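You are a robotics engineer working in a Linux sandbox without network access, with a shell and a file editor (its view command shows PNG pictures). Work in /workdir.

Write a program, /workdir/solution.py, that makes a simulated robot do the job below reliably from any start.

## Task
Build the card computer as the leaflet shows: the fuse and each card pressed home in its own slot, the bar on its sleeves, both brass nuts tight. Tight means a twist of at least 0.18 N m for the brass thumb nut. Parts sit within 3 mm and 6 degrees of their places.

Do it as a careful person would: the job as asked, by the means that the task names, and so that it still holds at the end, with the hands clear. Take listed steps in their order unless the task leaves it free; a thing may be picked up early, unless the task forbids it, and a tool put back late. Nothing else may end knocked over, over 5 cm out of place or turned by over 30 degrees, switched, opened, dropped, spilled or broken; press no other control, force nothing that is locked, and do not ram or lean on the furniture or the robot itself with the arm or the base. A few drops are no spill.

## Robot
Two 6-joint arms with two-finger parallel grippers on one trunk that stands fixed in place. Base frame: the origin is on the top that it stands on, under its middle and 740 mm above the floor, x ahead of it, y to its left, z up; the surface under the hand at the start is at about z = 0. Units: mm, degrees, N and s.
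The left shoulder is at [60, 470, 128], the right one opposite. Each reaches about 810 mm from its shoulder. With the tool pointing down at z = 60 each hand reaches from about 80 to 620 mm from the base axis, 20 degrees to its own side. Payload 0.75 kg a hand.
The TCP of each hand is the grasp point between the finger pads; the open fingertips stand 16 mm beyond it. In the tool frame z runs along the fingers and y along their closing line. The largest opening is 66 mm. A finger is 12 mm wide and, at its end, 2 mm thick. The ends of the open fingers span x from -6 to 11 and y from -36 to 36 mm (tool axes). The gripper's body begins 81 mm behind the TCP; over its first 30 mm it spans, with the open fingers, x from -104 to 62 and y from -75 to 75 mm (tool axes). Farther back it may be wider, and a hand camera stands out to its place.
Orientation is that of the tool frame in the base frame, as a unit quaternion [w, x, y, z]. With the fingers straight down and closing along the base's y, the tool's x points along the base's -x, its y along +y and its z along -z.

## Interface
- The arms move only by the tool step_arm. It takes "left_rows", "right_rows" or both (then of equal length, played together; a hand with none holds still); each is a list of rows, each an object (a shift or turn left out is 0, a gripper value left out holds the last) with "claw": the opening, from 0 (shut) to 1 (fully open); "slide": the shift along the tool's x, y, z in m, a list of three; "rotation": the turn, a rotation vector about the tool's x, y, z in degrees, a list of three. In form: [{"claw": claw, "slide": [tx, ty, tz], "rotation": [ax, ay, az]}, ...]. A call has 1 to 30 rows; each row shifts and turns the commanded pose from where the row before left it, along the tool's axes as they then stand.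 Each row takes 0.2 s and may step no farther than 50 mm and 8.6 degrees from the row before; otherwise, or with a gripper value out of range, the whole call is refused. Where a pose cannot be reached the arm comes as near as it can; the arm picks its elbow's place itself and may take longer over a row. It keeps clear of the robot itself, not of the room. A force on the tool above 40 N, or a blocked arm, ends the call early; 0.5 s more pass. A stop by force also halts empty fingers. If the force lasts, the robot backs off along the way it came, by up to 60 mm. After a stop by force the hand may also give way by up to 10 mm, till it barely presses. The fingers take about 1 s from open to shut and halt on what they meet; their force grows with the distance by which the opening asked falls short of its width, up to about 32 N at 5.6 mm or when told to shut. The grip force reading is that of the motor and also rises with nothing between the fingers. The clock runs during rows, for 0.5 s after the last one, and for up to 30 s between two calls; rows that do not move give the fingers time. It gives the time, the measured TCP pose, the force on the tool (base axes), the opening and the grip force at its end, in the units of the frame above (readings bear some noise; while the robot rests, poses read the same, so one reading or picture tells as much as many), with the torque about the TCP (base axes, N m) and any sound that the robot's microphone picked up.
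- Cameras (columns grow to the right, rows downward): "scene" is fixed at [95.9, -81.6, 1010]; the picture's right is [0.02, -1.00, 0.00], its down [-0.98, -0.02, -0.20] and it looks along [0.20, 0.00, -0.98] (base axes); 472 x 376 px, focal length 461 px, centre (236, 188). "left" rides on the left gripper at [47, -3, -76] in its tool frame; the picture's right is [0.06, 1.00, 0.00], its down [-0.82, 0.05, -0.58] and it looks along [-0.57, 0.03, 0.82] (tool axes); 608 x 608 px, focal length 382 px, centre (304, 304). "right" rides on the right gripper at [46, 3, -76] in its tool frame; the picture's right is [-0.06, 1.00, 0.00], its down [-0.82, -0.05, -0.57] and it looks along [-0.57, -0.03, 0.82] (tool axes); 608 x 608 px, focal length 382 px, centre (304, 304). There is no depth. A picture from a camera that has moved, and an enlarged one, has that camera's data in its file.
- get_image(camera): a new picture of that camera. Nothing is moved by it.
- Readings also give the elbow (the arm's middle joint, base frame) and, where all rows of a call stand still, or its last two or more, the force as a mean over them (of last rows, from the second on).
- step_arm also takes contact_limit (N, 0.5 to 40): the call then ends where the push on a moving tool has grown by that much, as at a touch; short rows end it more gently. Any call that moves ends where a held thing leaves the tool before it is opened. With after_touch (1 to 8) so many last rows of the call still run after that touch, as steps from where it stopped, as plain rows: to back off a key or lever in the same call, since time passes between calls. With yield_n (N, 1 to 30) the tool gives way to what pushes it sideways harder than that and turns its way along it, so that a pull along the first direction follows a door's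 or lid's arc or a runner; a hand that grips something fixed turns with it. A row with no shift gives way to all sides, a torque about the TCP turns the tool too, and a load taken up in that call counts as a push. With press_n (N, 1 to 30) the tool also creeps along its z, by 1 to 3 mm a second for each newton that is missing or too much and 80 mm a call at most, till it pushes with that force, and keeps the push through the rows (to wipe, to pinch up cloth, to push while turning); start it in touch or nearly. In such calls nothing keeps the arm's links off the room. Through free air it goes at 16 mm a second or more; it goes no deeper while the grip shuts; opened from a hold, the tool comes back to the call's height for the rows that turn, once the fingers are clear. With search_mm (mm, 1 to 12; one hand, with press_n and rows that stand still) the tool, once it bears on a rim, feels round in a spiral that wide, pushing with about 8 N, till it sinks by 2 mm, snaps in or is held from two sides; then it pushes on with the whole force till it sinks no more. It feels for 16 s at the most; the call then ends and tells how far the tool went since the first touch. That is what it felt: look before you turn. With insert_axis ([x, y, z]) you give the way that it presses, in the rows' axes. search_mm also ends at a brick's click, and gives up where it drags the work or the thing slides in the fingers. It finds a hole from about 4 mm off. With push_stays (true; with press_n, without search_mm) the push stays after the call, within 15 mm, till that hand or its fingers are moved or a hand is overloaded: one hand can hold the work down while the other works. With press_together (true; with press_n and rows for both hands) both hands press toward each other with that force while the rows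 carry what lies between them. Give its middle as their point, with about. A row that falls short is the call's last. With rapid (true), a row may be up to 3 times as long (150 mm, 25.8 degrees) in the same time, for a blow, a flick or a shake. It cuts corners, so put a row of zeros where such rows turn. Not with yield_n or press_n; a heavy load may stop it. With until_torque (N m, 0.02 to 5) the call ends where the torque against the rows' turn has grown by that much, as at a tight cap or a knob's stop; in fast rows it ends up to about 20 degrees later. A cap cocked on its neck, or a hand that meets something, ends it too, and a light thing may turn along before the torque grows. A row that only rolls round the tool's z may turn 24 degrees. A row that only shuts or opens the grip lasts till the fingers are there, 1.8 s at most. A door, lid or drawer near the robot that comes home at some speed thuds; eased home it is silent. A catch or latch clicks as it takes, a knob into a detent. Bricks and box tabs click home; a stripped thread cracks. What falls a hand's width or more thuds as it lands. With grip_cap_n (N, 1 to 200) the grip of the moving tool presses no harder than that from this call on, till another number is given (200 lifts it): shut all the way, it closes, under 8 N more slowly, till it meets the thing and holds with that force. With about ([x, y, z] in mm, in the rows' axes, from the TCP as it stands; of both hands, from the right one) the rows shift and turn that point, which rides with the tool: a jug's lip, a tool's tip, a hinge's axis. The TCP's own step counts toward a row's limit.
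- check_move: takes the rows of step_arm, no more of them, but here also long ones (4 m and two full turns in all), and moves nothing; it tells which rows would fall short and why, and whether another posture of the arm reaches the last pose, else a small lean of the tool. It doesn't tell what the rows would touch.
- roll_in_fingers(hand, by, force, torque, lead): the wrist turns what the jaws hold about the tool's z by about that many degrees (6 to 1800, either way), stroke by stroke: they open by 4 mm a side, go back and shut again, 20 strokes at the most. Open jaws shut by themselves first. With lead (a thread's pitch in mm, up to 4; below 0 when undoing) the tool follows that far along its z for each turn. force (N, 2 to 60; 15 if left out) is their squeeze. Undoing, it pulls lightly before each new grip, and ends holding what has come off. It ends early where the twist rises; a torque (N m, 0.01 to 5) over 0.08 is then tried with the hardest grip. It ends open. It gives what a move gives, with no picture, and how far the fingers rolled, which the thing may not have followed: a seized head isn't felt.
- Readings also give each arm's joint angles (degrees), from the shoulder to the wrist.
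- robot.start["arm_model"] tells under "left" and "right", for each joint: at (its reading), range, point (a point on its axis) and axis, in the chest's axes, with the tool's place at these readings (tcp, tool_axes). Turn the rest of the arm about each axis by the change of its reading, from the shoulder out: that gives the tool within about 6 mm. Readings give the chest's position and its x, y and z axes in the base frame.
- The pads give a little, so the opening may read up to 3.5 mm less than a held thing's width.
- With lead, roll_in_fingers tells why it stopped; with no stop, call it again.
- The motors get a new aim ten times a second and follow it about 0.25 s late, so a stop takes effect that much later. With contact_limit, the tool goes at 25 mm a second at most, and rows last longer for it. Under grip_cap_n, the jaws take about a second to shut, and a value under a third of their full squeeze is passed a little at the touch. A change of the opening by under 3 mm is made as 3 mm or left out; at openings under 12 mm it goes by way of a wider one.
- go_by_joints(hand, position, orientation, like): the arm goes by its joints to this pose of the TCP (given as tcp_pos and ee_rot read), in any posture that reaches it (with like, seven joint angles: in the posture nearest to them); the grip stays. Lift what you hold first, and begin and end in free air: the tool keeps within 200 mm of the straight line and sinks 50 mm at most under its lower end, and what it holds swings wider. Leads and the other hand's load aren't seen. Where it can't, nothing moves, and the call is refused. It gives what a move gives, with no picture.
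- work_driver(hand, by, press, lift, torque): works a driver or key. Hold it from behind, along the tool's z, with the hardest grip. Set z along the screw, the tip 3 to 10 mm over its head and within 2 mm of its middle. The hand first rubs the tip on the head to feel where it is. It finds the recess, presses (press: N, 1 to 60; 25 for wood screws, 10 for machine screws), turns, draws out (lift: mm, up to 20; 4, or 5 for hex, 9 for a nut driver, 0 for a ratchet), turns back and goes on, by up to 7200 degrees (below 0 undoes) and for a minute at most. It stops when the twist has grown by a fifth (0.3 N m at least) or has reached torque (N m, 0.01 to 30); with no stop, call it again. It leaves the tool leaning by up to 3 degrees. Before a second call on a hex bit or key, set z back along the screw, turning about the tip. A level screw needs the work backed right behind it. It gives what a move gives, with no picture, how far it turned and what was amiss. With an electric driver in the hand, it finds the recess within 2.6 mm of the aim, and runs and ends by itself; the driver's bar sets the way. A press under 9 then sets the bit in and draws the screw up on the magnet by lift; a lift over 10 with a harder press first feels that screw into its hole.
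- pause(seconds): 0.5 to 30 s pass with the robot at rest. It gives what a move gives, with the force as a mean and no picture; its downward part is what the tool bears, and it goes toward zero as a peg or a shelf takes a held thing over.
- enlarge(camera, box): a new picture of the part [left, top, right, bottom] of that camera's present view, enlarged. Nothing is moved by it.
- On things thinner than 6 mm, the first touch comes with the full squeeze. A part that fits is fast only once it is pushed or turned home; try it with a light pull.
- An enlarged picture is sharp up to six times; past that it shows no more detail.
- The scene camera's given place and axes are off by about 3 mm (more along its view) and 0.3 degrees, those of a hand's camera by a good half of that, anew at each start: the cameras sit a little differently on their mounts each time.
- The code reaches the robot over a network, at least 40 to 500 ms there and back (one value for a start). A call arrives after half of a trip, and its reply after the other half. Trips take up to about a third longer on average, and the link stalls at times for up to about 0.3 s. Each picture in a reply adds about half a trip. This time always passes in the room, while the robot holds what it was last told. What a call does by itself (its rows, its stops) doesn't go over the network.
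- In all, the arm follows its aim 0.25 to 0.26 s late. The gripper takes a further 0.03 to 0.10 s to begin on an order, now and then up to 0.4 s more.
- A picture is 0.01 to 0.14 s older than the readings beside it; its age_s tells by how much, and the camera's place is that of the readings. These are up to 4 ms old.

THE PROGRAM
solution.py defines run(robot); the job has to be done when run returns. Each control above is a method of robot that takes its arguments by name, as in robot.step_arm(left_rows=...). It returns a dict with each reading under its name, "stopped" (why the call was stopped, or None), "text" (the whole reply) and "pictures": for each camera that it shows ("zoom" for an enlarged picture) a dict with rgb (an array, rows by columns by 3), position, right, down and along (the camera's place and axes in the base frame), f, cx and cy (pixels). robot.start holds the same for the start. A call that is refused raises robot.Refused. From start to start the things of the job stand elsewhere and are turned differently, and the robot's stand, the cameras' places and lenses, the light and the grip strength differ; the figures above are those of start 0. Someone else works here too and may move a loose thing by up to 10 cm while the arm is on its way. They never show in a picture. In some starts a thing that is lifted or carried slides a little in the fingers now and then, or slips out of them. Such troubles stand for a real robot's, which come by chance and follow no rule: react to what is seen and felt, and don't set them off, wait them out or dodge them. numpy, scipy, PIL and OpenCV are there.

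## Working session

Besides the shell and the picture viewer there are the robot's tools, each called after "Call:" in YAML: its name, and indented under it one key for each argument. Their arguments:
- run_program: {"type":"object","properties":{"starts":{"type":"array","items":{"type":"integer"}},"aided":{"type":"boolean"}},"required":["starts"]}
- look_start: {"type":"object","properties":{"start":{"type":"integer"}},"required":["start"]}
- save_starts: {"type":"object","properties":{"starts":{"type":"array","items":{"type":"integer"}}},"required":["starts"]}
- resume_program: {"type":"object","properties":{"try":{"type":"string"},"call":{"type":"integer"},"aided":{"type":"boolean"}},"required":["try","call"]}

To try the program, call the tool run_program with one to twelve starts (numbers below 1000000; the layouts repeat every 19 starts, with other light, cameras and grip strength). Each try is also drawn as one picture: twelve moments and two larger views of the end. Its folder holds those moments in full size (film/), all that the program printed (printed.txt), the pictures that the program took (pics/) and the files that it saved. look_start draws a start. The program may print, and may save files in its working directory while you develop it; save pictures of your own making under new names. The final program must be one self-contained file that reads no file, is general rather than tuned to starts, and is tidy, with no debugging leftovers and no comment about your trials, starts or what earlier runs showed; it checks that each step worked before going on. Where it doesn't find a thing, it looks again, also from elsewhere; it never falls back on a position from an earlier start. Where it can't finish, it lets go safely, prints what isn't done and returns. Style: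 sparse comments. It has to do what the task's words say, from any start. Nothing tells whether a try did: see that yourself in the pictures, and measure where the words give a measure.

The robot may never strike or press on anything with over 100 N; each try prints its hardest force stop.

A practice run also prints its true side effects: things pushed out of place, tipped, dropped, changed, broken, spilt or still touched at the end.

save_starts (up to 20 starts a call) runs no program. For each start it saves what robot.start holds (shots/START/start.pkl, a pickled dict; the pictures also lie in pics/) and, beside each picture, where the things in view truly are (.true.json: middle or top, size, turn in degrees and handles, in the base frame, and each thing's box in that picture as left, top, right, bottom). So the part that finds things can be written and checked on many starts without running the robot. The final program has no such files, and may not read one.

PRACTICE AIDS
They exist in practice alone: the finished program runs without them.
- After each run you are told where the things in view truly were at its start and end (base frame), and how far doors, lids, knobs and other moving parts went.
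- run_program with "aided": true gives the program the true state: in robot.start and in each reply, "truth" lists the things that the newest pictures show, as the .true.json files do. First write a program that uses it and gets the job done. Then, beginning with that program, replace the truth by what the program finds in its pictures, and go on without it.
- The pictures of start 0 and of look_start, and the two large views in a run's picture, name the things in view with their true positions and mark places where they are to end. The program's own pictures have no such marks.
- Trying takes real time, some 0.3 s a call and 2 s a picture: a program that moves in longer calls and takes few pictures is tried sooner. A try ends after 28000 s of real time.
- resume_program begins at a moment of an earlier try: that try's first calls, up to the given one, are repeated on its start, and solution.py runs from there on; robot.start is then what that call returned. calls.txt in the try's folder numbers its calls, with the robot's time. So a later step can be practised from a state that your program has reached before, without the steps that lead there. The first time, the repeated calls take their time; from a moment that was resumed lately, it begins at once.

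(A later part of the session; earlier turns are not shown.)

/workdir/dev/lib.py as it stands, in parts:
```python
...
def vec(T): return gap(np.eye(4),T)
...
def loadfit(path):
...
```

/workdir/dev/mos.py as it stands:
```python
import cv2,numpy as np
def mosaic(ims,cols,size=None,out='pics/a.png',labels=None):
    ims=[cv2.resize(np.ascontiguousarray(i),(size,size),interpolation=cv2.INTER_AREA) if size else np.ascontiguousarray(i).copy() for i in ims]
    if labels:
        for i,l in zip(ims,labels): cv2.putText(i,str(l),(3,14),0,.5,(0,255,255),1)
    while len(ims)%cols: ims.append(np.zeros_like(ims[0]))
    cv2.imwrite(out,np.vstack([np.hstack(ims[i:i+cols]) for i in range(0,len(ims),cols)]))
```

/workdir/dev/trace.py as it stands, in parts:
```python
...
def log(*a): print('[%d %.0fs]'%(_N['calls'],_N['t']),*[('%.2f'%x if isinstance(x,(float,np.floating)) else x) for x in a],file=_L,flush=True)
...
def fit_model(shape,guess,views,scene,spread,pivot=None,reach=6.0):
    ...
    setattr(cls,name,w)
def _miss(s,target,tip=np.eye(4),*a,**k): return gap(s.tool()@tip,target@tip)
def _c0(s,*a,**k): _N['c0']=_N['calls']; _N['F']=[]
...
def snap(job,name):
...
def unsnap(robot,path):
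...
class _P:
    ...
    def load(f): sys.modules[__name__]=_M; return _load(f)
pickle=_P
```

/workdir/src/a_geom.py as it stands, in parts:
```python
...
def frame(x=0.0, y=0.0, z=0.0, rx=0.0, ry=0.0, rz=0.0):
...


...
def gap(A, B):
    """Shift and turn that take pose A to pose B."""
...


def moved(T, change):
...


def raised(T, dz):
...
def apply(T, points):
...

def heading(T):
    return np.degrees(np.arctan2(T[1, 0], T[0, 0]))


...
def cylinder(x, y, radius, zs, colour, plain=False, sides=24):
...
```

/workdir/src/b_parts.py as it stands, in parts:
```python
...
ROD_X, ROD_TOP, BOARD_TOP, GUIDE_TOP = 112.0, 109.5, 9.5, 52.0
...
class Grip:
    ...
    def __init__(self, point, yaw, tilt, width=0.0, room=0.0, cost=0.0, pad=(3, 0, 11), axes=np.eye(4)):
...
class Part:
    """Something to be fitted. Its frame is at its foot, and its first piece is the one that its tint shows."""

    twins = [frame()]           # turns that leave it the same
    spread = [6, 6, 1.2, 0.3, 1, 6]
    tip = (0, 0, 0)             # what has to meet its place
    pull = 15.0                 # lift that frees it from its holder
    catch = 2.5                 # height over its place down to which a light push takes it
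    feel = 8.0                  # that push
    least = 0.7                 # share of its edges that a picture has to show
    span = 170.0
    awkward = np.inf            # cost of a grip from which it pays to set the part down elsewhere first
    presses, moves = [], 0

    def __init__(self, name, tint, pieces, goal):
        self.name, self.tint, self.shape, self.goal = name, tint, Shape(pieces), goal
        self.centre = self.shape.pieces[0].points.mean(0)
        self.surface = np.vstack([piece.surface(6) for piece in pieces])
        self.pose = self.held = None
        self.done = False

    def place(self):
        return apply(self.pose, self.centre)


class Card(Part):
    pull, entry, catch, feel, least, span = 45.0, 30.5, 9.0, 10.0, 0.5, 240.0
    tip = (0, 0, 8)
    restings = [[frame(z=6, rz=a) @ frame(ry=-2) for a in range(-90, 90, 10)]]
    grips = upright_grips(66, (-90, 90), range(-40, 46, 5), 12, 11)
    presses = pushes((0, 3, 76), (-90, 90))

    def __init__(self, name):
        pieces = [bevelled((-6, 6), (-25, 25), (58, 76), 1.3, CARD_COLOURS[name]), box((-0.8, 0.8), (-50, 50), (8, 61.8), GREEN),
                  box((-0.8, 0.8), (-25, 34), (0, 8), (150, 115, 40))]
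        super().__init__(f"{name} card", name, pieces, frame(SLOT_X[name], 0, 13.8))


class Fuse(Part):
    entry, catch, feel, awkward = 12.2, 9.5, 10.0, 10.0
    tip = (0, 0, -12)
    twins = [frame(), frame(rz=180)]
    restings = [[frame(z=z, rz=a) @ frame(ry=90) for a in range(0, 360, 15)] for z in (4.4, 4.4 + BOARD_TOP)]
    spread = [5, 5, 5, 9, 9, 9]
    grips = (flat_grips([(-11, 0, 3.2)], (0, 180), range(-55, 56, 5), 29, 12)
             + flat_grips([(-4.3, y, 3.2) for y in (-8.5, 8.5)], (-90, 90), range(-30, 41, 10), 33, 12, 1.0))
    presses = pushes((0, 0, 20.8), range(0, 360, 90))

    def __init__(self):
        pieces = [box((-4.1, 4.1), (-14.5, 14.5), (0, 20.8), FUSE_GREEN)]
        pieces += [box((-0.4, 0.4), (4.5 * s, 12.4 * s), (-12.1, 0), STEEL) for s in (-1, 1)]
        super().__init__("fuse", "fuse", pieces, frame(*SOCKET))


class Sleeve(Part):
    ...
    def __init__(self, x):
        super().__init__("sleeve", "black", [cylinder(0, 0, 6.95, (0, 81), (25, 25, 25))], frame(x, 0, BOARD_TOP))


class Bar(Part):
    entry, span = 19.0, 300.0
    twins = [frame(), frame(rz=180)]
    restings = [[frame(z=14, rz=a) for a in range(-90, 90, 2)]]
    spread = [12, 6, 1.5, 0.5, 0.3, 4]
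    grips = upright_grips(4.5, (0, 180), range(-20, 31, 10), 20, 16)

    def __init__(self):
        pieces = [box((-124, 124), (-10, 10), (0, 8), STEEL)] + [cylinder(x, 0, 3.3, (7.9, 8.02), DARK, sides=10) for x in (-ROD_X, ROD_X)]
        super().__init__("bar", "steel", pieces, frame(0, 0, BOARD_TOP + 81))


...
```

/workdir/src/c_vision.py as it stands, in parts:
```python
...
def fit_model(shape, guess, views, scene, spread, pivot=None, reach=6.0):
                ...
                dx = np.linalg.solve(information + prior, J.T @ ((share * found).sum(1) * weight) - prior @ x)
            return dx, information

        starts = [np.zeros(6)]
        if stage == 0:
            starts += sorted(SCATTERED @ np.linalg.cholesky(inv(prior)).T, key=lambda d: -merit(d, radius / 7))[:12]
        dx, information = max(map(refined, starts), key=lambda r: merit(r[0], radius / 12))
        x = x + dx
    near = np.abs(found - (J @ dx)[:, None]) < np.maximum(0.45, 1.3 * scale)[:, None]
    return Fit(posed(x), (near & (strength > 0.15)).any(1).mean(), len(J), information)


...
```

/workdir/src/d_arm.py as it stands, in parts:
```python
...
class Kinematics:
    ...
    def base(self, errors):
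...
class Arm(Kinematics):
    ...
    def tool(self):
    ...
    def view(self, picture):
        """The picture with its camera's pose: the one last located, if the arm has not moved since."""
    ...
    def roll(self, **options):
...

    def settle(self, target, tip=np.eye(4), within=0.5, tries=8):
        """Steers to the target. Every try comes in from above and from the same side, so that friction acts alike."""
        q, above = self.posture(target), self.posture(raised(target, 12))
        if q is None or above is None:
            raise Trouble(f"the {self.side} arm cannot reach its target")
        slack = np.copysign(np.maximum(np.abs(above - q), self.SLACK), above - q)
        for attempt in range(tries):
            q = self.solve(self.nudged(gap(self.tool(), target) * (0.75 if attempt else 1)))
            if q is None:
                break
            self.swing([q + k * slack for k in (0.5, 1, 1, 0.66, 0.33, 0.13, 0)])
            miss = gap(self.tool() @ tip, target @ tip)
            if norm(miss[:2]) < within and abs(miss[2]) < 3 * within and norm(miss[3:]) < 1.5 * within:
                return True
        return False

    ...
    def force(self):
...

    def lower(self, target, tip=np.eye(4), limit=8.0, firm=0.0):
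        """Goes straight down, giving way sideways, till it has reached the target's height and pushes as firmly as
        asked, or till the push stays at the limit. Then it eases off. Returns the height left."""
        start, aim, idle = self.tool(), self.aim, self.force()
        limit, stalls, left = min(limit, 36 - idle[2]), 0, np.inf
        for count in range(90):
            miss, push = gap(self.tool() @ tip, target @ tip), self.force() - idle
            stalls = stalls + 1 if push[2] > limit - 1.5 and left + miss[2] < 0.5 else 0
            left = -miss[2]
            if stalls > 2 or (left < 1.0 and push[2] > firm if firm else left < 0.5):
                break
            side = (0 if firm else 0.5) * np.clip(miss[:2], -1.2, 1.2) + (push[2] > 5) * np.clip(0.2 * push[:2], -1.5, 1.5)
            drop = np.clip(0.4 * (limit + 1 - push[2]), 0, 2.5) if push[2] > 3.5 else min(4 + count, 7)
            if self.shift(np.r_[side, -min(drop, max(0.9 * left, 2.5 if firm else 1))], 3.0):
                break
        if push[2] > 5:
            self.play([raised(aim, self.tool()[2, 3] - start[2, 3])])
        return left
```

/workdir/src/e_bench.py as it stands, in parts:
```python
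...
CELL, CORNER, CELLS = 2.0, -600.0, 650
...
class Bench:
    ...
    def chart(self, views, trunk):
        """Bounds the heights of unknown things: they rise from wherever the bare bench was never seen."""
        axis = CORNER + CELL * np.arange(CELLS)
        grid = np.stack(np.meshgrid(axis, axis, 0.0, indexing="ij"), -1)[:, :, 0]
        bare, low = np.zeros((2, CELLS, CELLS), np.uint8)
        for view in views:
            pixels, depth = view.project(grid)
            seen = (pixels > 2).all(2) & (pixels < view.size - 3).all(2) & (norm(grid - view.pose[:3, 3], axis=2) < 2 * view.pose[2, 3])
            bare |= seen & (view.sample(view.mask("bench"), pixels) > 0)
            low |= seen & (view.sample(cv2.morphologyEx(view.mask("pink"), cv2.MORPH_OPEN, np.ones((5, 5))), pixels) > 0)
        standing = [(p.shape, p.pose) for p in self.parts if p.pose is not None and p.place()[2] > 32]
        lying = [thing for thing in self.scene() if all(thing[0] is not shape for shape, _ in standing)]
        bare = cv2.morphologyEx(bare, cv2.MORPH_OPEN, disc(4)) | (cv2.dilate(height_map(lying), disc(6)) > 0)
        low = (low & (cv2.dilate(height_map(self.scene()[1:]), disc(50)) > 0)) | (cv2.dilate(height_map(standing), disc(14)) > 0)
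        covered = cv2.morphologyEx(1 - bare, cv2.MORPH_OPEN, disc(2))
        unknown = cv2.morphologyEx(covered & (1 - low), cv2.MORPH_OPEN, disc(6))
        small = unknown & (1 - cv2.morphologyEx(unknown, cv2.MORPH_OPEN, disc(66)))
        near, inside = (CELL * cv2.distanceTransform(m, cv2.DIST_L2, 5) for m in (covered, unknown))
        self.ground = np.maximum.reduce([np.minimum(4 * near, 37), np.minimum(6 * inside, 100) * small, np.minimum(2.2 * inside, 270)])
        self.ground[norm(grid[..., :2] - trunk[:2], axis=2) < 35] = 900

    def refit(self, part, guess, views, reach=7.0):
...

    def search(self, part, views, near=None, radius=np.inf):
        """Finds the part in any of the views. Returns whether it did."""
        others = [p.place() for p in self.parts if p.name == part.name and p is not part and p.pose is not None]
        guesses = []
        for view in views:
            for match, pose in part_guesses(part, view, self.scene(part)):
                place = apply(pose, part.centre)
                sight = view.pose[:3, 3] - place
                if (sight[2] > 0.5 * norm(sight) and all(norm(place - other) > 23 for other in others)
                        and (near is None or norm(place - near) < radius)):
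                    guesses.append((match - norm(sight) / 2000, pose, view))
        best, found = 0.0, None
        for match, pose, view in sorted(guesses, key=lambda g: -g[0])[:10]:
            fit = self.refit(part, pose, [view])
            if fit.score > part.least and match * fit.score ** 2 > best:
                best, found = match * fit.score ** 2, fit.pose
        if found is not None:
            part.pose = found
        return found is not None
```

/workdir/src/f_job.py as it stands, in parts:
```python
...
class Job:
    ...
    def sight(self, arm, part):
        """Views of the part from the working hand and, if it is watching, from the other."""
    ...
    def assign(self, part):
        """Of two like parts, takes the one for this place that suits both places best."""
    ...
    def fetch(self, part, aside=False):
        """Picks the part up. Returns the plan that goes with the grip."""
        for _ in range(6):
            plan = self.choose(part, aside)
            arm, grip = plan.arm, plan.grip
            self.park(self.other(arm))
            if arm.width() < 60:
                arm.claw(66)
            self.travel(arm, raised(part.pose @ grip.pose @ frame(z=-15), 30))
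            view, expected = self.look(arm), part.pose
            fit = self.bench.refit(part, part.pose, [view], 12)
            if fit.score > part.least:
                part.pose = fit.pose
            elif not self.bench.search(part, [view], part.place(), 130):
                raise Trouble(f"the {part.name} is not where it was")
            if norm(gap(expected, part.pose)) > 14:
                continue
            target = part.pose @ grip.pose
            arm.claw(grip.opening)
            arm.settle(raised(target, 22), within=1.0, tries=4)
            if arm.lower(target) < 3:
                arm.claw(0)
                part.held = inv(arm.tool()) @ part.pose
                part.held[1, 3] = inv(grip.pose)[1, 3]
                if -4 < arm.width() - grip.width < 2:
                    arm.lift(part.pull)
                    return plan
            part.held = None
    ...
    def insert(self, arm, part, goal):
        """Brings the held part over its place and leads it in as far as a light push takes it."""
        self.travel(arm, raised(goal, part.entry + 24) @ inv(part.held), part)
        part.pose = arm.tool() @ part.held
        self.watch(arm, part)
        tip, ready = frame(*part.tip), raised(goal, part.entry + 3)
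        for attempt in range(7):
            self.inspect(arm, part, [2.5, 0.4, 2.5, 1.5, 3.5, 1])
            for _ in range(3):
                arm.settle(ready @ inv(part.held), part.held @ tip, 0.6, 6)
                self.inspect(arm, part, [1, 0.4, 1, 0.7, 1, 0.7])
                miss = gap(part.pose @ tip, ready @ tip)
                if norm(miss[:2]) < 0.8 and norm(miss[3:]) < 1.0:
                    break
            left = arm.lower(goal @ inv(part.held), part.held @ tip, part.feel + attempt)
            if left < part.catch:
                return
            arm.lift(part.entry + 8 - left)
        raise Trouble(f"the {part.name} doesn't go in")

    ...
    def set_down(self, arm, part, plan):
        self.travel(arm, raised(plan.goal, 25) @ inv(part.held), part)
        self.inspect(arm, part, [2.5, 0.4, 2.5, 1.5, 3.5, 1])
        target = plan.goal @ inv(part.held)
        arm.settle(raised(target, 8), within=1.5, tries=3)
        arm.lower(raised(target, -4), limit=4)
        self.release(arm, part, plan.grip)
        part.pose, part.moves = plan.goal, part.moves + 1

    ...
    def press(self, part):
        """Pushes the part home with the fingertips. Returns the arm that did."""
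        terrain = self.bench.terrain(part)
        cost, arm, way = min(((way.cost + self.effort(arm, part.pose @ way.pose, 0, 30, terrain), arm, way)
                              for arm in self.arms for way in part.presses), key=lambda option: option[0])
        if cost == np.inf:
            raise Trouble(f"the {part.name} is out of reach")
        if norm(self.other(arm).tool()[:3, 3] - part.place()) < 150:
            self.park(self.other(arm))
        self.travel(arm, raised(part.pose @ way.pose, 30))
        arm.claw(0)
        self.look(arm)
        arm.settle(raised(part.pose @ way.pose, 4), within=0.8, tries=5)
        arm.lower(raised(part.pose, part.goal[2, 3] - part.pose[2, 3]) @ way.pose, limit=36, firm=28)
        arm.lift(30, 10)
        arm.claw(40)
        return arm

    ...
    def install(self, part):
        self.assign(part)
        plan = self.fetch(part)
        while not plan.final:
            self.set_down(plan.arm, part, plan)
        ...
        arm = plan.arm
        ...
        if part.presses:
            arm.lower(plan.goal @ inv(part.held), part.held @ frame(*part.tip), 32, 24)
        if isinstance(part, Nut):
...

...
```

View /workdir/runs/020_start2/f016.jpg

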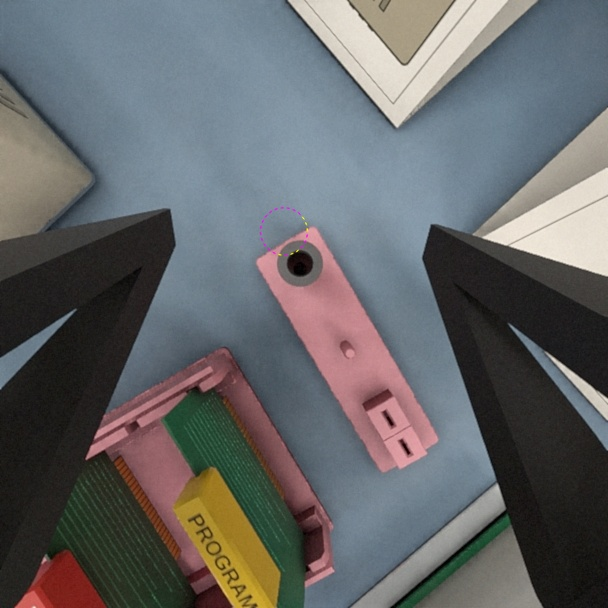

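```bash
cd /workdir; cat dev/lib.py; cat dev/t10.py; ls shots | head -30; ls shots/2 shots/2/pics; python3 - <<'E'
import json
t=json.load(open('/workdir/shots/2/pics/000_scene.true.json'))
print(type(t), t if isinstance(t,dict) and 0 else '')
for x in (t['things'] if isinstance(t,dict) and 'things' in t else t): print(str(x)[:260])
E
```

```text
import glob,pickle,sys,time
for f in sorted(glob.glob('/workdir/src/*.py')): exec(compile(open(f).read(),f,'exec'))
from mos import mosaic
np.set_printoptions(precision=2,suppress=True,linewidth=170)
def cam_of(p):
    T=np.eye(4); T[:3,:3]=Rotation.from_matrix(np.array([p['right'],p['down'],p['along']]).T).as_matrix(); T[:3,3]=p['position']; return T
def tool_of(r,s):
    T=np.eye(4); q=r[s+'_ee_rot']; T[:3,:3]=Rotation.from_quat([q[1],q[2],q[3],q[0]]).as_matrix(); T[:3,3]=r[s+'_tcp_pos']; return T
def vec(T): return gap(np.eye(4),T)
def logview(p,W=np.eye(4)):
    C=cam_of(p); s=p['cam']
    return View(p,W@C,[(finger_blind(p['r'][s+'_gripper_width']),inv(C)@tool_of(p['r'],s))])
def overlay(view,items,scene=(),gamma=.8,blind=False):
    im=np.ascontiguousarray((255*(view.rgb[:,:,::-1]/255)**gamma).astype(np.uint8))
    if blind:
        g=np.mgrid[0:608:6,0:608:6].reshape(2,-1).T.astype(float); ok=view.shows(view.pose[:3,3]+view.rays(g)*300,-1)
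        for u,v in g[~ok].astype(int): im[v,u]=(0,0,255)
    for k,(sh,T) in enumerate(items):
        e,_,P,ac,st=expected_edges(view,sh,T,[i for j,i in enumerate(items) if j!=k]+list(scene))
        if not len(e): continue
        fo,s=edge_candidates(view,P,ac,st,1.2); px,d=view.project(P); good=((abs(fo)<np.maximum(.45*view.f/d,1.3)[:,None])&(s>.15)).any(1)
        for q,a,g in zip(px,ac,good):
            t=a[::-1]*[1,-1]*1.2; cv2.line(im,tuple(np.round((q-t)*16).astype(int)),tuple(np.round((q+t)*16).astype(int)),(0,255,255) if g else (255,0,255),1,cv2.LINE_AA,4)
    return im
class Fake:
    def __init__(s,start): s.start=start
def offline(start,board):
    d=pickle.load(open(f'/workdir/shots/{start}/start.pkl','rb')); link=Link(Fake(d)); arms={s:Arm(link,s) for s in('left','right')}
    for s,a in arms.items(): a.world=frame(-board[0],-board[1],0); a.find_fingers(d['pictures'][s])
    return link,arms
def load7(i,run='012'):
    out=pickle.load(open(f'/workdir/runs/{run}_start{i}/out.pkl','rb'))
    for s,p,st,aim in out[1:]: p['rgb']=cv2.imdecode(p['rgb'],1)
    return out[0],out[1:]
def views12(i,R={}):
    if not R: R.update(pickle.load(open('/workdir/dev/views12.pkl','rb')))
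    return [View(dict(rgb=rgb,f=f,cx=c[0]+.5,cy=c[1]+.5),T,[(finger_blind(66),B)]) for rgb,f,c,T,B,r in R[i]]
import types
_M=types.ModuleType('<run_path>'); _M.__dict__.update(globals()); sys.modules['<run_path>']=_M
def loadfit(path):
    V,shape,guess,scene,spread,pivot,reach,pose=pickle.load(open('/workdir/runs/'+path+'.pkl','rb'))
    return [View(dict(rgb=cv2.imdecode(r,1),f=f,cx=c[0]+.5,cy=c[1]+.5),T,B) for r,f,c,T,B in V],shape,guess,scene,spread,pivot,reach,pose
from lib import *
import time
def fresh(path):
    job,n=pickle.load(open(path,'rb')); old=job.bench.parts; job.bench.parts=Bench().parts
    for p,o in zip(job.bench.parts,old): p.pose=o.pose
    return job
def d(p,r): return '%s%.0f/%.0f,%.0f'%(r.arm.side[0],r.cost,180-lean(p.pose@r.grip.pose),180-lean(r.goal@r.grip.pose))
if __name__=='__main__':
  for path in sorted(sum([glob.glob(f'/workdir/runs/{a}/job_sur.pkl') for a in sys.argv[1:]],[])):
    job=fresh(path); o=[]; t=time.time()
    for p in job.bench.parts:
        try:
            job.assign(p); r=job.choose(p); s=d(p,r)
            while not r.final:
                p.pose=r.goal; p.moves+=1; r=job.choose(p); s+='>%s>'%np.round(p.pose[:2,3])+d(p,r)
        except Trouble as e: s='FAIL'
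        o.append(p.name[:3]+':'+s); p.pose=p.goal; p.done=True
    print(path.split('/')[3],' '.join(o),'%.0fs'%(time.time()-t),flush=True)
0
1
10
11
12
13
14
15
16
17
18
19
2
20
21
22
23
24
25
26
27
28
29
3
30
31
32
33
34
35
shots/2:
pics
start.pkl

shots/2/pics:
000_left.json
000_left.png
000_left.true.json
000_right.json
000_right.png
000_right.true.json
000_scene.json
000_scene.png
000_scene.true.json
<class 'dict'> 
{'name': 'holding bar', 'centre': [286.0, -262.0, 18.0], 'size': [20.0, 248.0, 8.0], 'yaw': -98.0, 'tilt': 0, 'foot_top_z': [14.0, 22.0], 'box': [273, 176, 341, 217]}
{'name': 'spacer sleeve', 'centre': [436.0, 133.0, 46.0], 'size': [14.0, 14.0, 81.0], 'yaw': 79.0, 'tilt': 0, 'foot_top_z': [6.0, 87.0], 'box': [173, 228, 181, 254]}
{'name': 'spacer sleeve', 'centre': [427.0, 88.0, 46.0], 'size': [14.0, 14.0, 81.0], 'yaw': 79.0, 'tilt': 0, 'foot_top_z': [6.0, 87.0], 'box': [188, 220, 195, 246]}
{'name': 'processor card', 'centre': [289.0, 90.0, 44.0], 'size': [100.0, 12.0, 76.0], 'yaw': -102.0, 'tilt': 2, 'foot_top_z': [6.0, 82.0], 'box': [216, 242, 248, 274]}
{'name': 'memory card', 'centre': [195.0, 110.0, 44.0], 'size': [100.0, 12.0, 76.0], 'yaw': -102.0, 'tilt': 2, 'foot_top_z': [6.0, 82.0], 'box': [242, 264, 275, 299]}
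{'name': 'program card', 'centre': [352.0, 78.0, 44.0], 'size': [100.0, 12.0, 76.0], 'yaw': -102.0, 'tilt': 2, 'foot_top_z': [6.0, 82.0], 'box': [200, 228, 231, 259]}
{'name': 'video card', 'centre': [226.0, 103.0, 44.0], 'size': [100.0, 12.0, 76.0], 'yaw': -102.0, 'tilt': 2, 'foot_top_z': [6.0, 82.0], 'box': [233, 257, 265, 290]}
{'name': 'sound card', 'centre': [320.0, 84.0, 44.0], 'size': [100.0, 12.0, 76.0], 'yaw': -102.0, 'tilt': 2, 'foot_top_z': [6.0, 82.0], 'box': [208, 235, 239, 267]}
{'name': 'serial card', 'centre': [258.0, 97.0, 44.0], 'size': [100.0, 12.0, 76.0], 'yaw': -102.0, 'tilt': 2, 'foot_top_z': [6.0, 82.0], 'box': [225, 249, 257, 282]}
{'name': 'green blade fuse', 'centre': [217.0, -183.0, 4.0], 'size': [29.0, 9.0, 33.0], 'yaw': 0.0, 'tilt': 90, 'foot_top_z': [0.0, 9.0], 'box': [306, 216, 319, 227]}
{'name': 'brass thumb nut', 'centre': [134.0, -161.0, 7.0], 'size': [25.0, 25.0, 13.0], 'yaw': 100.0, 'tilt': 0, 'foot_top_z': [0.0, 13.0], 'box': [329, 234, 339, 243]}
{'name': 'brass thumb nut', 'centre': [161.0, -51.0, 7.0], 'size': [25.0, 25.0, 13.0], 'yaw': -51.0, 'tilt': 0, 'foot_top_z': [0.0, 13.0], 'box': [300, 253, 310, 262]}
{'name': 'black thumb nut', 'centre': [335.0, 371.0, 79.0], 'size': [25.0, 25.0, 13.0], 'yaw': -90.0, 'tilt': 0, 'foot_top_z': [73.0, 86.0]}
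{'name': 'burnt regulator module', 'centre': [290.0, 462.0, 29.0], 'size': [38.0, 20.0, 46.0], 'yaw': -90.0, 'tilt': 0, 'foot_top_z': [6.0, 52.0], 'box': [102, 360, 125, 376]}
{'name': 'red scrap tray', 'centre': [405.0, 483.0, 14.0], 'size': [100.0, 84.0, 28.0], 'yaw': -90.0, 'tilt': 0, 'foot_top_z': [0.0, 28.0], 'box': [38, 323, 104, 376]}
{'name': 'pink bar rest', 'centre': [286.0, -262.0, 7.0], 'size': [36.0, 250.0, 14.0], 'yaw': -98.0, 'tilt': 0, 'foot_top_z': [0.0, 14.0], 'box': [270, 182, 342, 222]}
```

```bash
cd /workdir; python3 - <<'E'
import json
t=json.load(open('/workdir/shots/2/pics/000_scene.true.json'))
for x in t['things'][16:]: print(x['name'],x['centre'],x['size'],x['yaw'])
print([k for k in t])
E
cd dev; python3 - <<'E'
from lib import *
job,n=pickle.load(open('/workdir/runs/020_start2/job_7.pkl','rb'))
for p in job.bench.parts: print(p.name,vec(p.pose))
for a in job.arms: print(a.side,vec(a.base(a.errors)),a.errors,'\n',np.sqrt(np.diag(a.doubt)))
job,n=pickle.load(open('/workdir/runs/019_start2/job_sur.pkl','rb'))
for p in job.bench.parts: print(p.name,vec(p.pose))
E
grep -n "sleeve" -A12 /workdir/runs/020_start2/log.txt | head -24 | cut -c1-200
```

```text
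['time_s', 'things']
video card [16.21  0.33 14.03 -0.17  0.13  0.07]
sound card [48.24  0.18 13.6   0.28 -0.83  0.26]
serial card [79.78  0.35 13.8   0.23 -0.31  0.38]
processor card [-48.3  188.02   6.12  -0.24  -3.27 -11.8 ]
memory card [-143.93  206.81    5.35   -0.28   -2.09  -11.63]
program card [ 13.09 175.34   5.81  -0.2   -2.42 -10.93]
fuse [-124.22  -82.71    9.5    71.08   75.9   -67.49]
sleeve [111.69  -0.89   8.99  -0.17   0.19  59.99]
sleeve [100.7  237.42   6.11   0.01   0.03   0.  ]
bar [ -53.51 -164.15   14.42    0.05    0.01   -7.58]
nut [-179.11   46.16   -2.45   -0.04   -0.01   -0.  ]
nut [-205.41  -64.1    -0.1    -0.02    0.01    0.  ]
right [-329.74   97.31   -0.38    0.14   -0.32   -0.74] [ 0.01  0.45 -1.45  1.97  1.37 -0.43 -0.21  3.42 -0.13 -0.94  0.87  2.51 -1.24  0.14 -0.32 -0.88  0.02 -0.08  0.32  0.07  0.11 -0.  ] 
 [0.95 0.18 0.42 0.03 0.05 0.2  0.09 1.12 1.43 1.91 0.37 0.4  0.52 0.1  0.09 0.95 0.11 0.09 0.27 0.03 0.04 0.2 ]
left [-350.96   94.51   -4.54    0.18   -0.35   -1.3 ] [ 0.21  0.41 -0.92 -4.77  0.38 -0.26  0.27  0.97 -0.59 -1.72  1.67  1.39 -2.67  0.18 -0.35 -1.05  0.07  0.04  0.15 -0.14  0.05  0.  ] 
 [0.95 0.22 0.47 0.04 0.11 0.21 0.15 1.18 3.12 1.82 0.61 0.66 0.81 0.16 0.11 0.95 0.19 0.2  0.28 0.07 0.1  0.2 ]
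video card [-113.6   201.01    6.51   -0.07   -1.    -11.72]
sound card [-18.98 180.71   5.76  -0.15  -2.13 -11.96]
serial card [-82.2  193.79   5.18  -0.05  -1.45 -11.23]
processor card [-48.3  188.02   6.12  -0.24  -3.27 -11.8 ]
memory card [-143.93  206.81    5.35   -0.28   -2.09  -11.63]
program card [ 13.09 175.34   5.81  -0.2   -2.42 -10.93]
fuse [-124.22  -82.71    9.5    71.08   75.9   -67.49]
sleeve [ 86.25 184.62   5.48   0.02   0.03  -0.  ]
sleeve [100.7  237.42   6.11   0.01   0.03   0.  ]
bar [ -53.51 -164.15   14.42    0.05    0.01   -7.58]
nut [-179.11   46.16   -2.45   -0.04   -0.01   -0.  ]
nut [-205.41  -64.1    -0.1    -0.02    0.01    0.  ]
29:[286 464s] FETCH sleeve
30:[286 464s]  plan sleeve 4.99 right True pick [  60.8   41.4   64.4  -18.2   35.2 -154.7] lean 40 put [30.4 32.  80.6 41.8 62.2 86.3] lean 40 
31-[292 487s]   travel miss [ -1.8   0.  -14.5]
32-[293 487s]   fit f008 0.96 24 moved [ 0.3  0.1  0.2  0.  -0.  -0. ] at [ 86.6 184.8   5.7   0.    0.   -0. ]
33-[296 494s]   settle True 2 [ 0.5  0.3 -0.3  0.1  0.  -0.2]
34-[301 501s]   lower 5 [ 0.5  0.2  0.3  0.1  0.1 -0.2] left -0.3 F 97/3 91/3 85/3 80/2 78/3
35-[302 502s]   claw 0 12.40 31.40
36-[308 511s]   lift 6 [-0.4  0.1 32.8 -0.6  1.3  0.4]
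37:[308 511s] INSERT sleeve
38-[312 529s]   travel miss [ 0.2 -1.6 10.5]
39-[313 535s]   watch True [  4.2 186.  284. ]
40-[316 535s]   fit f009 0.72 151 moved [ 0.6 -0.5 -0.5 -0.5 -0.6 -0.2] at [110.9   0.1 123.1  -0.7   0.7  59.8]
41-[320 546s]   settle True 4 [ 0.4  0.2 -0.4 -0.1  0.1 -0.1]
42-[323 546s]   fit f010 0.77 152 moved [-0.4 -0.1 -0.3  0.   0.1  0.1] at [111.1  -0.3 112.6   0.1  -0.1  60.1]
43-[329 561s]   settle True 6 [-0.   0.4  0.7  0.1 -0.2  0. ]
44-[332 561s]   fit f011 0.78 151 moved [ 0.   0.1  0.3 -0.   0.1 -0.1] at [112.   -0.2 112.2  -0.    0.3  59.9]
45-[339 571s]   lower 7 [  1.4  -2.1 -97.4  -0.2  -0.2   0.2] left 98.9 F 179/3 177/7 177/4 177/11 177/13 176/13 175/-2
46-[341 574s]   lift 2 [ 1.  -1.   8.7 -0.9 -0.2  0. ]
47-[344 574s]   fit f012 0.82 153 moved [ 1.1 -3.1  1.4 -2.8 -0.8 -0.1] at [113.   -3.  117.   -3.6   1.   59.7]
48-[350 589s]   settle True 6 [ 0.4  0.3 -0.   0.1  0.1  0.1]
49-[353 589s]   fit f013 0.81 153 moved [-0.4  0.1 -1.2  0.   0.   0.1] at [111.1  -0.3 111.2  -0.2  -0.   60. ]
--
56:[387 638s] FETCH sleeve
57:[387 638s]  plan sleeve 2.34 left True pick [ 51.1  33.7  73.2 -25.   79.  -74.9] lean 30 put [ 68.   29.3  79.8  19.8  43.1 151.4] lean 30 
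```

```bash
cd /workdir/runs/020_start2; python3 - <<'E'
import cv2,numpy as np
a=cv2.imread('f008.jpg'); b=cv2.imread('f011.jpg'); c=cv2.imread('f015.jpg')
print(a.shape,b.shape,c.shape)
im=np.hstack([a,b[:,:]]); im2=np.hstack([c,np.zeros((608,im.shape[1]-c.shape[1],3),np.uint8)])
cv2.imwrite('/workdir/pics/a.png',cv2.resize(np.vstack([im,im2]),None,fx=.75,fy=.75,interpolation=cv2.INTER_AREA))
E
cd /workdir; python3 - <<'E'
import json,glob,collections
c=collections.Counter()
for f in glob.glob('shots/*/pics/*.true.json'):
    for x in json.load(open(f))['things']: c[x['name']]+=1
print(c)
E
```

```text
(608, 608, 3) (608, 1216, 3) (608, 1216, 3)
Counter({'spacer sleeve': 225, 'brass thumb nut': 225, 'black thumb nut': 120, 'holding bar': 114, 'processor card': 114, 'memory card': 114, 'program card': 114, 'video card': 114, 'sound card': 114, 'serial card': 114, 'green blade fuse': 114, 'pink bar rest': 90, 'pink card holder': 81, 'pink peg holder': 72, 'power supply cover': 42, 'red scrap tray': 24, 'burnt regulator module': 15, 'computer leaflet': 9, 'power supply leaflet': 6, 'pink module holder': 3})
```

View /workdir/pics/a.png

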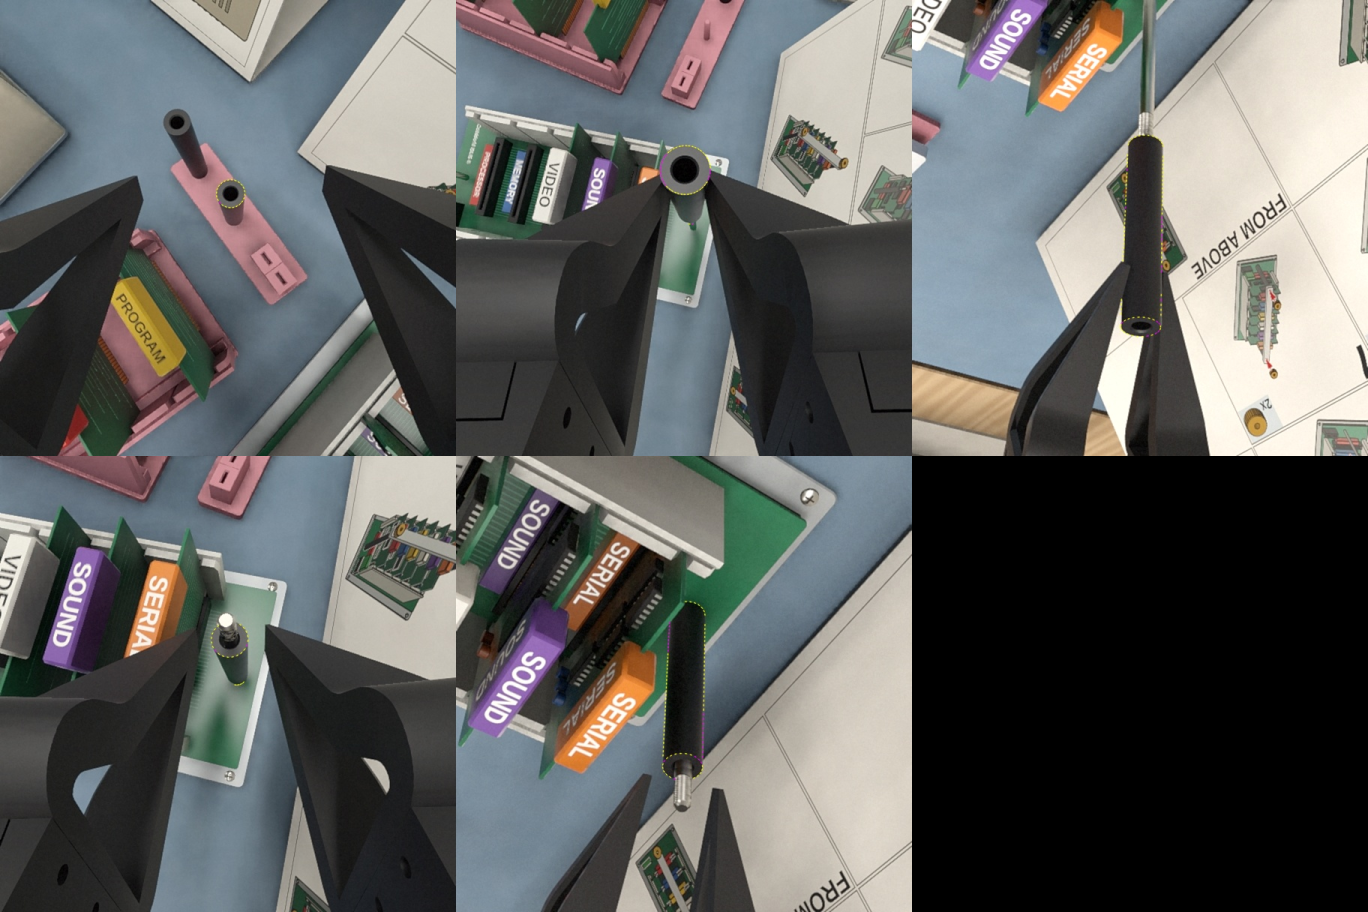

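```bash
cd /workdir; python3 - <<'E'
import re
def sub(path,a,b,n=1):
    s=open(path).read(); assert s.count(a)>=1,(path,a); 
    if n==1: assert s.count(a)==1,(path,a,s.count(a))
    open(path,'w').write(s.replace(a,b))
P='src/b_parts.py'
sub(P,'''        super().__init__("sleeve", "black", [cylinder(0, 0, 6.95, (0, 81), (25, 25, 25))], frame(x, 0, BOARD_TOP))''',
'''        pieces = [cylinder(0, 0, 6.95, (0, 81), (25, 25, 25)), cylinder(0, 0, 6.9, (80.9, 81.03), (80, 80, 80), True),
                  cylinder(0, 0, 3.7, (81, 81.06), (10, 10, 10), sides=10)]
        super().__init__("sleeve", "black", pieces, frame(x, 0, BOARD_TOP))''')
sub(P,'''    tip = (0, 0, 0)             # what has to meet its place''','''    tips = [(0, 0, 0)]          # what has to meet its place''')
sub(P,'''    tip = (0, 0, 8)\n''','''    tips = [(0, -50, 8), (0, 50, 8)]\n''')
sub(P,'''    tip = (0, 0, -12)\n''','''    tips = [(0, -8.5, -12), (0, 8.5, -12)]\n''')
sub(P,'''    entry, span = 19.0, 300.0\n''','''    entry, span = 19.0, 300.0\n    tips = [(-ROD_X, 0, 0), (ROD_X, 0, 0)]\n''')
sub(P,'''        self.centre = self.shape.pieces[0].points.mean(0)\n''','''        self.centre, self.tip = pieces[0].points.mean(0), np.mean(self.tips, axis=0)\n''')
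G='src/a_geom.py'
sub(G,'''def heading(T):''','''def near(A, B, points, within):
    """Whether the poses agree at the points: sideways above all, less so in height."""
    miss = apply(B, points) - apply(A, points)
    return norm(miss[:, :2], axis=1).max() < within and abs(miss[:, 2]).max() < 3 * within and norm(gap(A, B)[3:]) < 1.5 * within


def heading(T):''')
A='src/d_arm.py'
sub(A,'def settle(self, target, tip=np.eye(4), within=0.5, tries=8):','def settle(self, target, within, tries, tips=((0, 0, 0),)):')
sub(A,'''            miss = gap(self.tool() @ tip, target @ tip)
            if norm(miss[:2]) < within and abs(miss[2]) < 3 * within and norm(miss[3:]) < 1.5 * within:
''','''            if near(self.tool(), target, tips, within):
''')
sub(A,'def lower(self, target, tip=np.eye(4), limit=8.0, firm=0.0):','def lower(self, target, limit=8.0, firm=0.0, tip=(0, 0, 0)):')
sub(A,'miss, push = gap(self.tool() @ tip, target @ tip), self.force() - idle','miss, push = apply(target, tip) - apply(self.tool(), tip), self.force() - idle')
V='src/c_vision.py'
sub(V,'''    near = np.abs(found''','''    close = np.abs(found''')
sub(V,'(near & (strength > 0.15))','(close & (strength > 0.15))')
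B='src/e_bench.py'
sub(B,'near, inside = (CELL','edge, inside = (CELL'); sub(B,'np.minimum(4 * near, 37)','np.minimum(4 * edge, 37)')
sub(B,'''    def search(self, part, views, near=None, radius=np.inf):''','''    def confirm(self, part, view):
        """Finds the part at or near its known place in a close view. Returns whether it did."""
        best = self.refit(part, part.pose, [view], 10)
        if best.score < 0.85:
            shifts = [(x, y, 0) for x in (-10, 0, 10) for y in (-10, 0, 10) if x or y]
            best = max([best] + [self.refit(part, moved(part.pose, shift), [view], 8) for shift in shifts], key=lambda fit: fit.score)
        if best.score > part.least:
            part.pose = best.pose
        return best.score > part.least or self.search(part, [view], part.place(), 130)

    def search(self, part, views, around=None, radius=np.inf):''')
sub(B,'(near is None or norm(place - near) < radius)','(around is None or norm(place - around) < radius)')
J='src/f_job.py'
sub(J,'''            fit = self.bench.refit(part, part.pose, [view], 12)
            if fit.score > part.least:
                part.pose = fit.pose
            elif not self.bench.search(part, [view], part.place(), 130):
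''','''            if not self.bench.confirm(part, view):
''')
sub(J,'arm.settle(raised(target, 22), within=1.0, tries=4)','arm.settle(raised(target, 22), 1.0, 4)')
sub(J,'tip, ready = frame(*part.tip), raised(goal, part.entry + 3)','ready = raised(goal, part.entry + 3)')
sub(J,'arm.settle(ready @ inv(part.held), part.held @ tip, 0.6, 6)','arm.settle(ready @ inv(part.held), 0.6, 6, apply(part.held, part.tips))')
sub(J,'''                miss = gap(part.pose @ tip, ready @ tip)
                if norm(miss[:2]) < 0.8 and norm(miss[3:]) < 1.0:
''','''                if near(part.pose, ready, part.tips, 0.8):
''')
sub(J,'arm.lower(goal @ inv(part.held), part.held @ tip, part.feel + attempt)','arm.lower(goal @ inv(part.held), part.feel + attempt, tip=apply(part.held, part.tip))')
sub(J,'arm.settle(raised(target, 8), within=1.5, tries=3)','arm.settle(raised(target, 8), 1.5, 3)')
sub(J,'arm.settle(raised(part.pose @ way.pose, 4), within=0.8, tries=5)','arm.settle(raised(part.pose @ way.pose, 4), 0.8, 5)')
sub(J,'arm.lower(plan.goal @ inv(part.held), part.held @ frame(*part.tip), 32, 24)','arm.lower(plan.goal @ inv(part.held), 32, 24, apply(part.held, part.tip))')
T='dev/trace.py'
sub(T,'def _miss(s,target,tip=np.eye(4),*a,**k): return gap(s.tool()@tip,target@tip)','''def _miss(s,target,*a,**k):
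    tip=frame(*np.mean(np.reshape(k.get('tip',a[2] if len(a)>2 else (0,0,0)),(-1,3)),0)); return gap(s.tool()@tip,target@tip)''')
E
cat > dev/sub.py <<'E'
def sub(path,a,b,n=1):
    path='/workdir/'+path; s=open(path).read(); assert s.count(a)>=1,(path,a)
    if n==1: assert s.count(a)==1,(path,a,s.count(a))
    open(path,'w').write(s.replace(a,b))
G,P,V,A,B,J,T='src/a_geom.py','src/b_parts.py','src/c_vision.py','src/d_arm.py','src/e_bench.py','src/f_job.py','dev/trace.py'
E
cat > dev/e13.py <<'E'
def run(robot):
  try:
    job=unsnap(robot,'020_start2/job_7.pkl'); _N['calls']=387; P=job.bench.parts
    for i in (8,9):
        job.install(P[i]); snap(job,str(i))
    part=P[10]; job.assign(part); plan=job.fetch(part); snap(job,'n'); arm=plan.arm; log(plan.final)
    job.insert(arm,part,plan.goal); snap(job,'m')
    for k in range(2):
        arm.roll(by=720,lead=1.0,force=15,torque=0.3)
        job.sight(arm,part)
  except Exception: log(traceback.format_exc()[-600:])
E
dev/build.sh dev/trace.py dev/e13.py; cd dev; python3 - <<'E'
from lib import *
V,shape,guess,scene,spread,pivot,reach,pose=loadfit('020_start2/f016')
b=Bench(); p=b.parts[8]; p.pose=guess; t=time.time(); print(b.confirm(p,V[0]),vec(p.pose),time.time()-t,b.refit(p,p.pose,V).score,b.refit(p,p.pose,V).count)
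for n in ('008','009','011','015'):
    V,shape,guess,scene,spread,pivot,reach,pose=loadfit('020_start2/f'+n); f=fit_model(p.shape,guess,V,scene,spread,pivot,reach); print(n,f.score,f.count,gap(pose,f.pose))
E
```

```text
True [ 93.95 229.02   5.77  -0.01   0.05   0.  ] 0.16434884071350098 1.0 46
008 0.9743589743589743 39 [-0.03 -0.03  0.13  0.01 -0.   -0.  ]
009 0.7871287128712872 202 [ 0.03 -0.05 -0.04  0.02 -0.01  0.  ]
011 0.88 200 [ 0.05 -0.11 -0.06 -0.01 -0.07  0.06]
015 0.7535211267605634 142 [-0.15  0.13 -0.21  0.16  0.12  0.03]
```

Call:
resume_program:
  try: "020_start2"
  call: 387

```text
start 2: the program ran to its end; ended at 709 s after 29 calls; force stops 0; side effects: cc sleeve is still touched; picture: runs/021_start2/film.png
truly, at the start (base frame, mm): holding bar middle [286.0, -262.0, 18.0], turned -98.0 degrees; spacer sleeve middle [436.0, 133.0, 46.0], turned 79.0 degrees; spacer sleeve middle [427.0, 88.0, 46.0], turned 79.0 degrees; processor card middle [289.0, 90.0, 44.0], turned -102.0 degrees; memory card middle [195.0, 110.0, 44.0], turned -102.0 degrees; program card middle [352.0, 78.0, 44.0], turned -102.0 degrees; video card middle [226.0, 103.0, 44.0], turned -102.0 degrees; sound card middle [320.0, 84.0, 44.0], turned -102.0 degrees; serial card middle [258.0, 97.0, 44.0], turned -102.0 degrees; green blade fuse middle [217.0, -183.0, 4.0], turned 0.0 degrees; brass thumb nut middle [134.0, -161.0, 7.0], turned 100.0 degrees; brass thumb nut middle [161.0, -51.0, 7.0], turned -51.0 degrees; black thumb nut middle [335.0, 371.0, 79.0], turned -90.0 degrees; burnt regulator module middle [290.0, 462.0, 29.0], turned -90.0 degrees; red scrap tray middle [405.0, 483.0, 14.0], turned -90.0 degrees; pink bar rest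 middle [286.0, -262.0, 7.0], turned -98.0 degrees
truly, at the end (base frame, mm): holding bar middle [286.0, -262.0, 18.0], turned -98.0 degrees; spacer sleeve middle [231.0, -97.0, 157.0], turned -57.0 degrees; spacer sleeve middle [452.0, -98.0, 50.0], turned 130.0 degrees; processor card middle [288.0, 89.0, 44.0], turned -102.0 degrees; memory card middle [194.0, 109.0, 44.0], turned -102.0 degrees; program card middle [351.0, 76.0, 44.0], turned -102.0 degrees; video card middle [356.0, -97.0, 52.0], turned -90.0 degrees; sound card middle [388.0, -97.0, 52.0], turned -90.0 degrees; serial card middle [420.0, -97.0, 52.0], turned -90.0 degrees; green blade fuse middle [217.0, -183.0, 4.0], turned 0.0 degrees; brass thumb nut middle [134.0, -161.0, 7.0], turned 100.0 degrees; brass thumb nut middle [161.0, -51.0, 7.0], turned -51.0 degrees; pink card holder middle [274.0, 92.0, 18.0], turned -102.0 degrees; pink bar rest middle [286.0, -262.0, 7.0], turned -98.0 degrees; pink peg holder middle [424.0, 84.0, 13.0], turned -101.0 degrees; black thumb nut middle [335.0, 255.0, 79.0], turned -90.0 degrees
```

```bash
cd /workdir; cat runs/021_start2/log.txt | cut -c1-220; ls runs/021_start2/*.jpg
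```

```text
[387 0s] FETCH sleeve
[387 0s]  plan sleeve 2.34 left True pick [ 51.1  33.7  73.2 -25.   79.  -74.9] lean 30 put [ 68.   29.3  79.8  19.8  43.1 151.4] lean 30 
[392 660s]   travel miss [-1.1  0.7 10.3]
[393 660s]   locate left False [-0.  0.  0. -0.  0.  0.]
[393 660s]   fit f001 0.17 52 moved [-3.6  2.   0.4 -0.  -0.   0. ] at [ 97.1 239.4   6.5  -0.    0.    0. ]
[393 660s]   fit f002 1.00 46 moved [ 3.   1.8 -0.5 -0.   0.   0. ] at [ 93.7 229.3   5.6  -0.    0.1   0. ]
[393 660s]   fit f003 1.00 46 moved [ 3.  -8.1 -0.5  0.   0.  -0. ] at [ 93.7 229.3   5.6   0.    0.1  -0. ]
[393 660s]   fit f004 0.21 52 moved [-2.8 -5.9  0.1  0.  -0.  -0. ] at [ 87.9 241.5   6.2   0.    0.    0. ]
[393 660s]   fit f005 0.34 50 moved [-4.7  4.7 -0.8 -0.  -0.   0. ] at [ 96.  232.1   5.3  -0.    0.   -0. ]
[393 660s]   fit f006 0.06 52 moved [-1.7 -5.6 -0.   0.  -0.  -0. ] at [ 99.  241.8   6.1   0.    0.   -0. ]
[393 660s]   fit f007 0.21 52 moved [-4.3 -2.2 -0.3  0.  -0.  -0. ] at [106.4 225.2   5.9   0.    0.    0. ]
[393 660s]   fit f008 0.19 54 moved [-3.4 -6.6 -0.   0.  -0.  -0. ] at [107.3 230.9   6.1   0.    0.   -0. ]
[393 660s]   fit f009 0.06 52 moved [-1.8 -7.2 -0.   0.  -0.  -0. ] at [108.9 240.2   6.1   0.    0.   -0. ]
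[397 670s]   settle True 3 [ 0.1  0.6  0.2 -0.  -0.2 -0.1]
[402 677s]   lower 5 [ 0.4  0.3  0.1 -0.  -0.2  0.6] left -0.1 F 99/2 94/3 88/2 82/2 80/3
[403 678s]   claw 0 12.70 30.80
[408 686s]   lift 5 [ 0.3 -0.4 29.9  0.8  0.6  0.6]
[408 686s] INSERT sleeve
[412 703s]   travel miss [-3.5  1.  16.9]
[413 707s]   watch True [-214.4 -179.2  274.9]
[416 707s]   fit f010 0.55 199 moved [ 0.4  0.6 -0.6  0.4 -0.7  0.1] at [-107.8    2.1  116.7    2.6    2.3 -134.9]
[416 707s]   fit f011 0.47 194 moved [-3.1 -6.3 -0.9 -4.4  1.7 -0.9] at [-111.4   -4.8  116.3   -2.7   -2.2 -135.9]
[416 707s] TROUBLE in insert the sleeve doesn't show in the hand
[416 707s] n run
    job.install(P[i]); snap(job,str(i))
    ~~~~~~~~~~~^^^^^^
  File "solution.py", line 1340, in install
    self.insert(arm, part, plan.goal)
    ~~~~~~~~~~~^^^^^^^^^^^^^^^^^^^^^^
  File "solution.py", line 1393, in w
    try: r=g(self,*a,**k)
           ~^^^^^^^^^^^^^
  File "solution.py", line 1274, in insert
    self.inspect(arm, part, [2.5, 0.4, 2.5, 1.5, 3.5, 1])
    ~~~~~~~~~~~~^^^^^^^^^^^^^^^^^^^^^^^^^^^^^^^^^^^^^^^^^
  File "solution.py", line 1265, in inspect
    raise Trouble(f"the {part.name} doesn't show in the hand")
<run_path>.Trouble: the sleeve doesn't show in the hand

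runs/021_start2/f001.jpg
runs/021_start2/f002.jpg
runs/021_start2/f003.jpg
runs/021_start2/f004.jpg
runs/021_start2/f005.jpg
runs/021_start2/f006.jpg
runs/021_start2/f007.jpg
runs/021_start2/f008.jpg
runs/021_start2/f009.jpg
runs/021_start2/f010.jpg
runs/021_start2/f011.jpg
```

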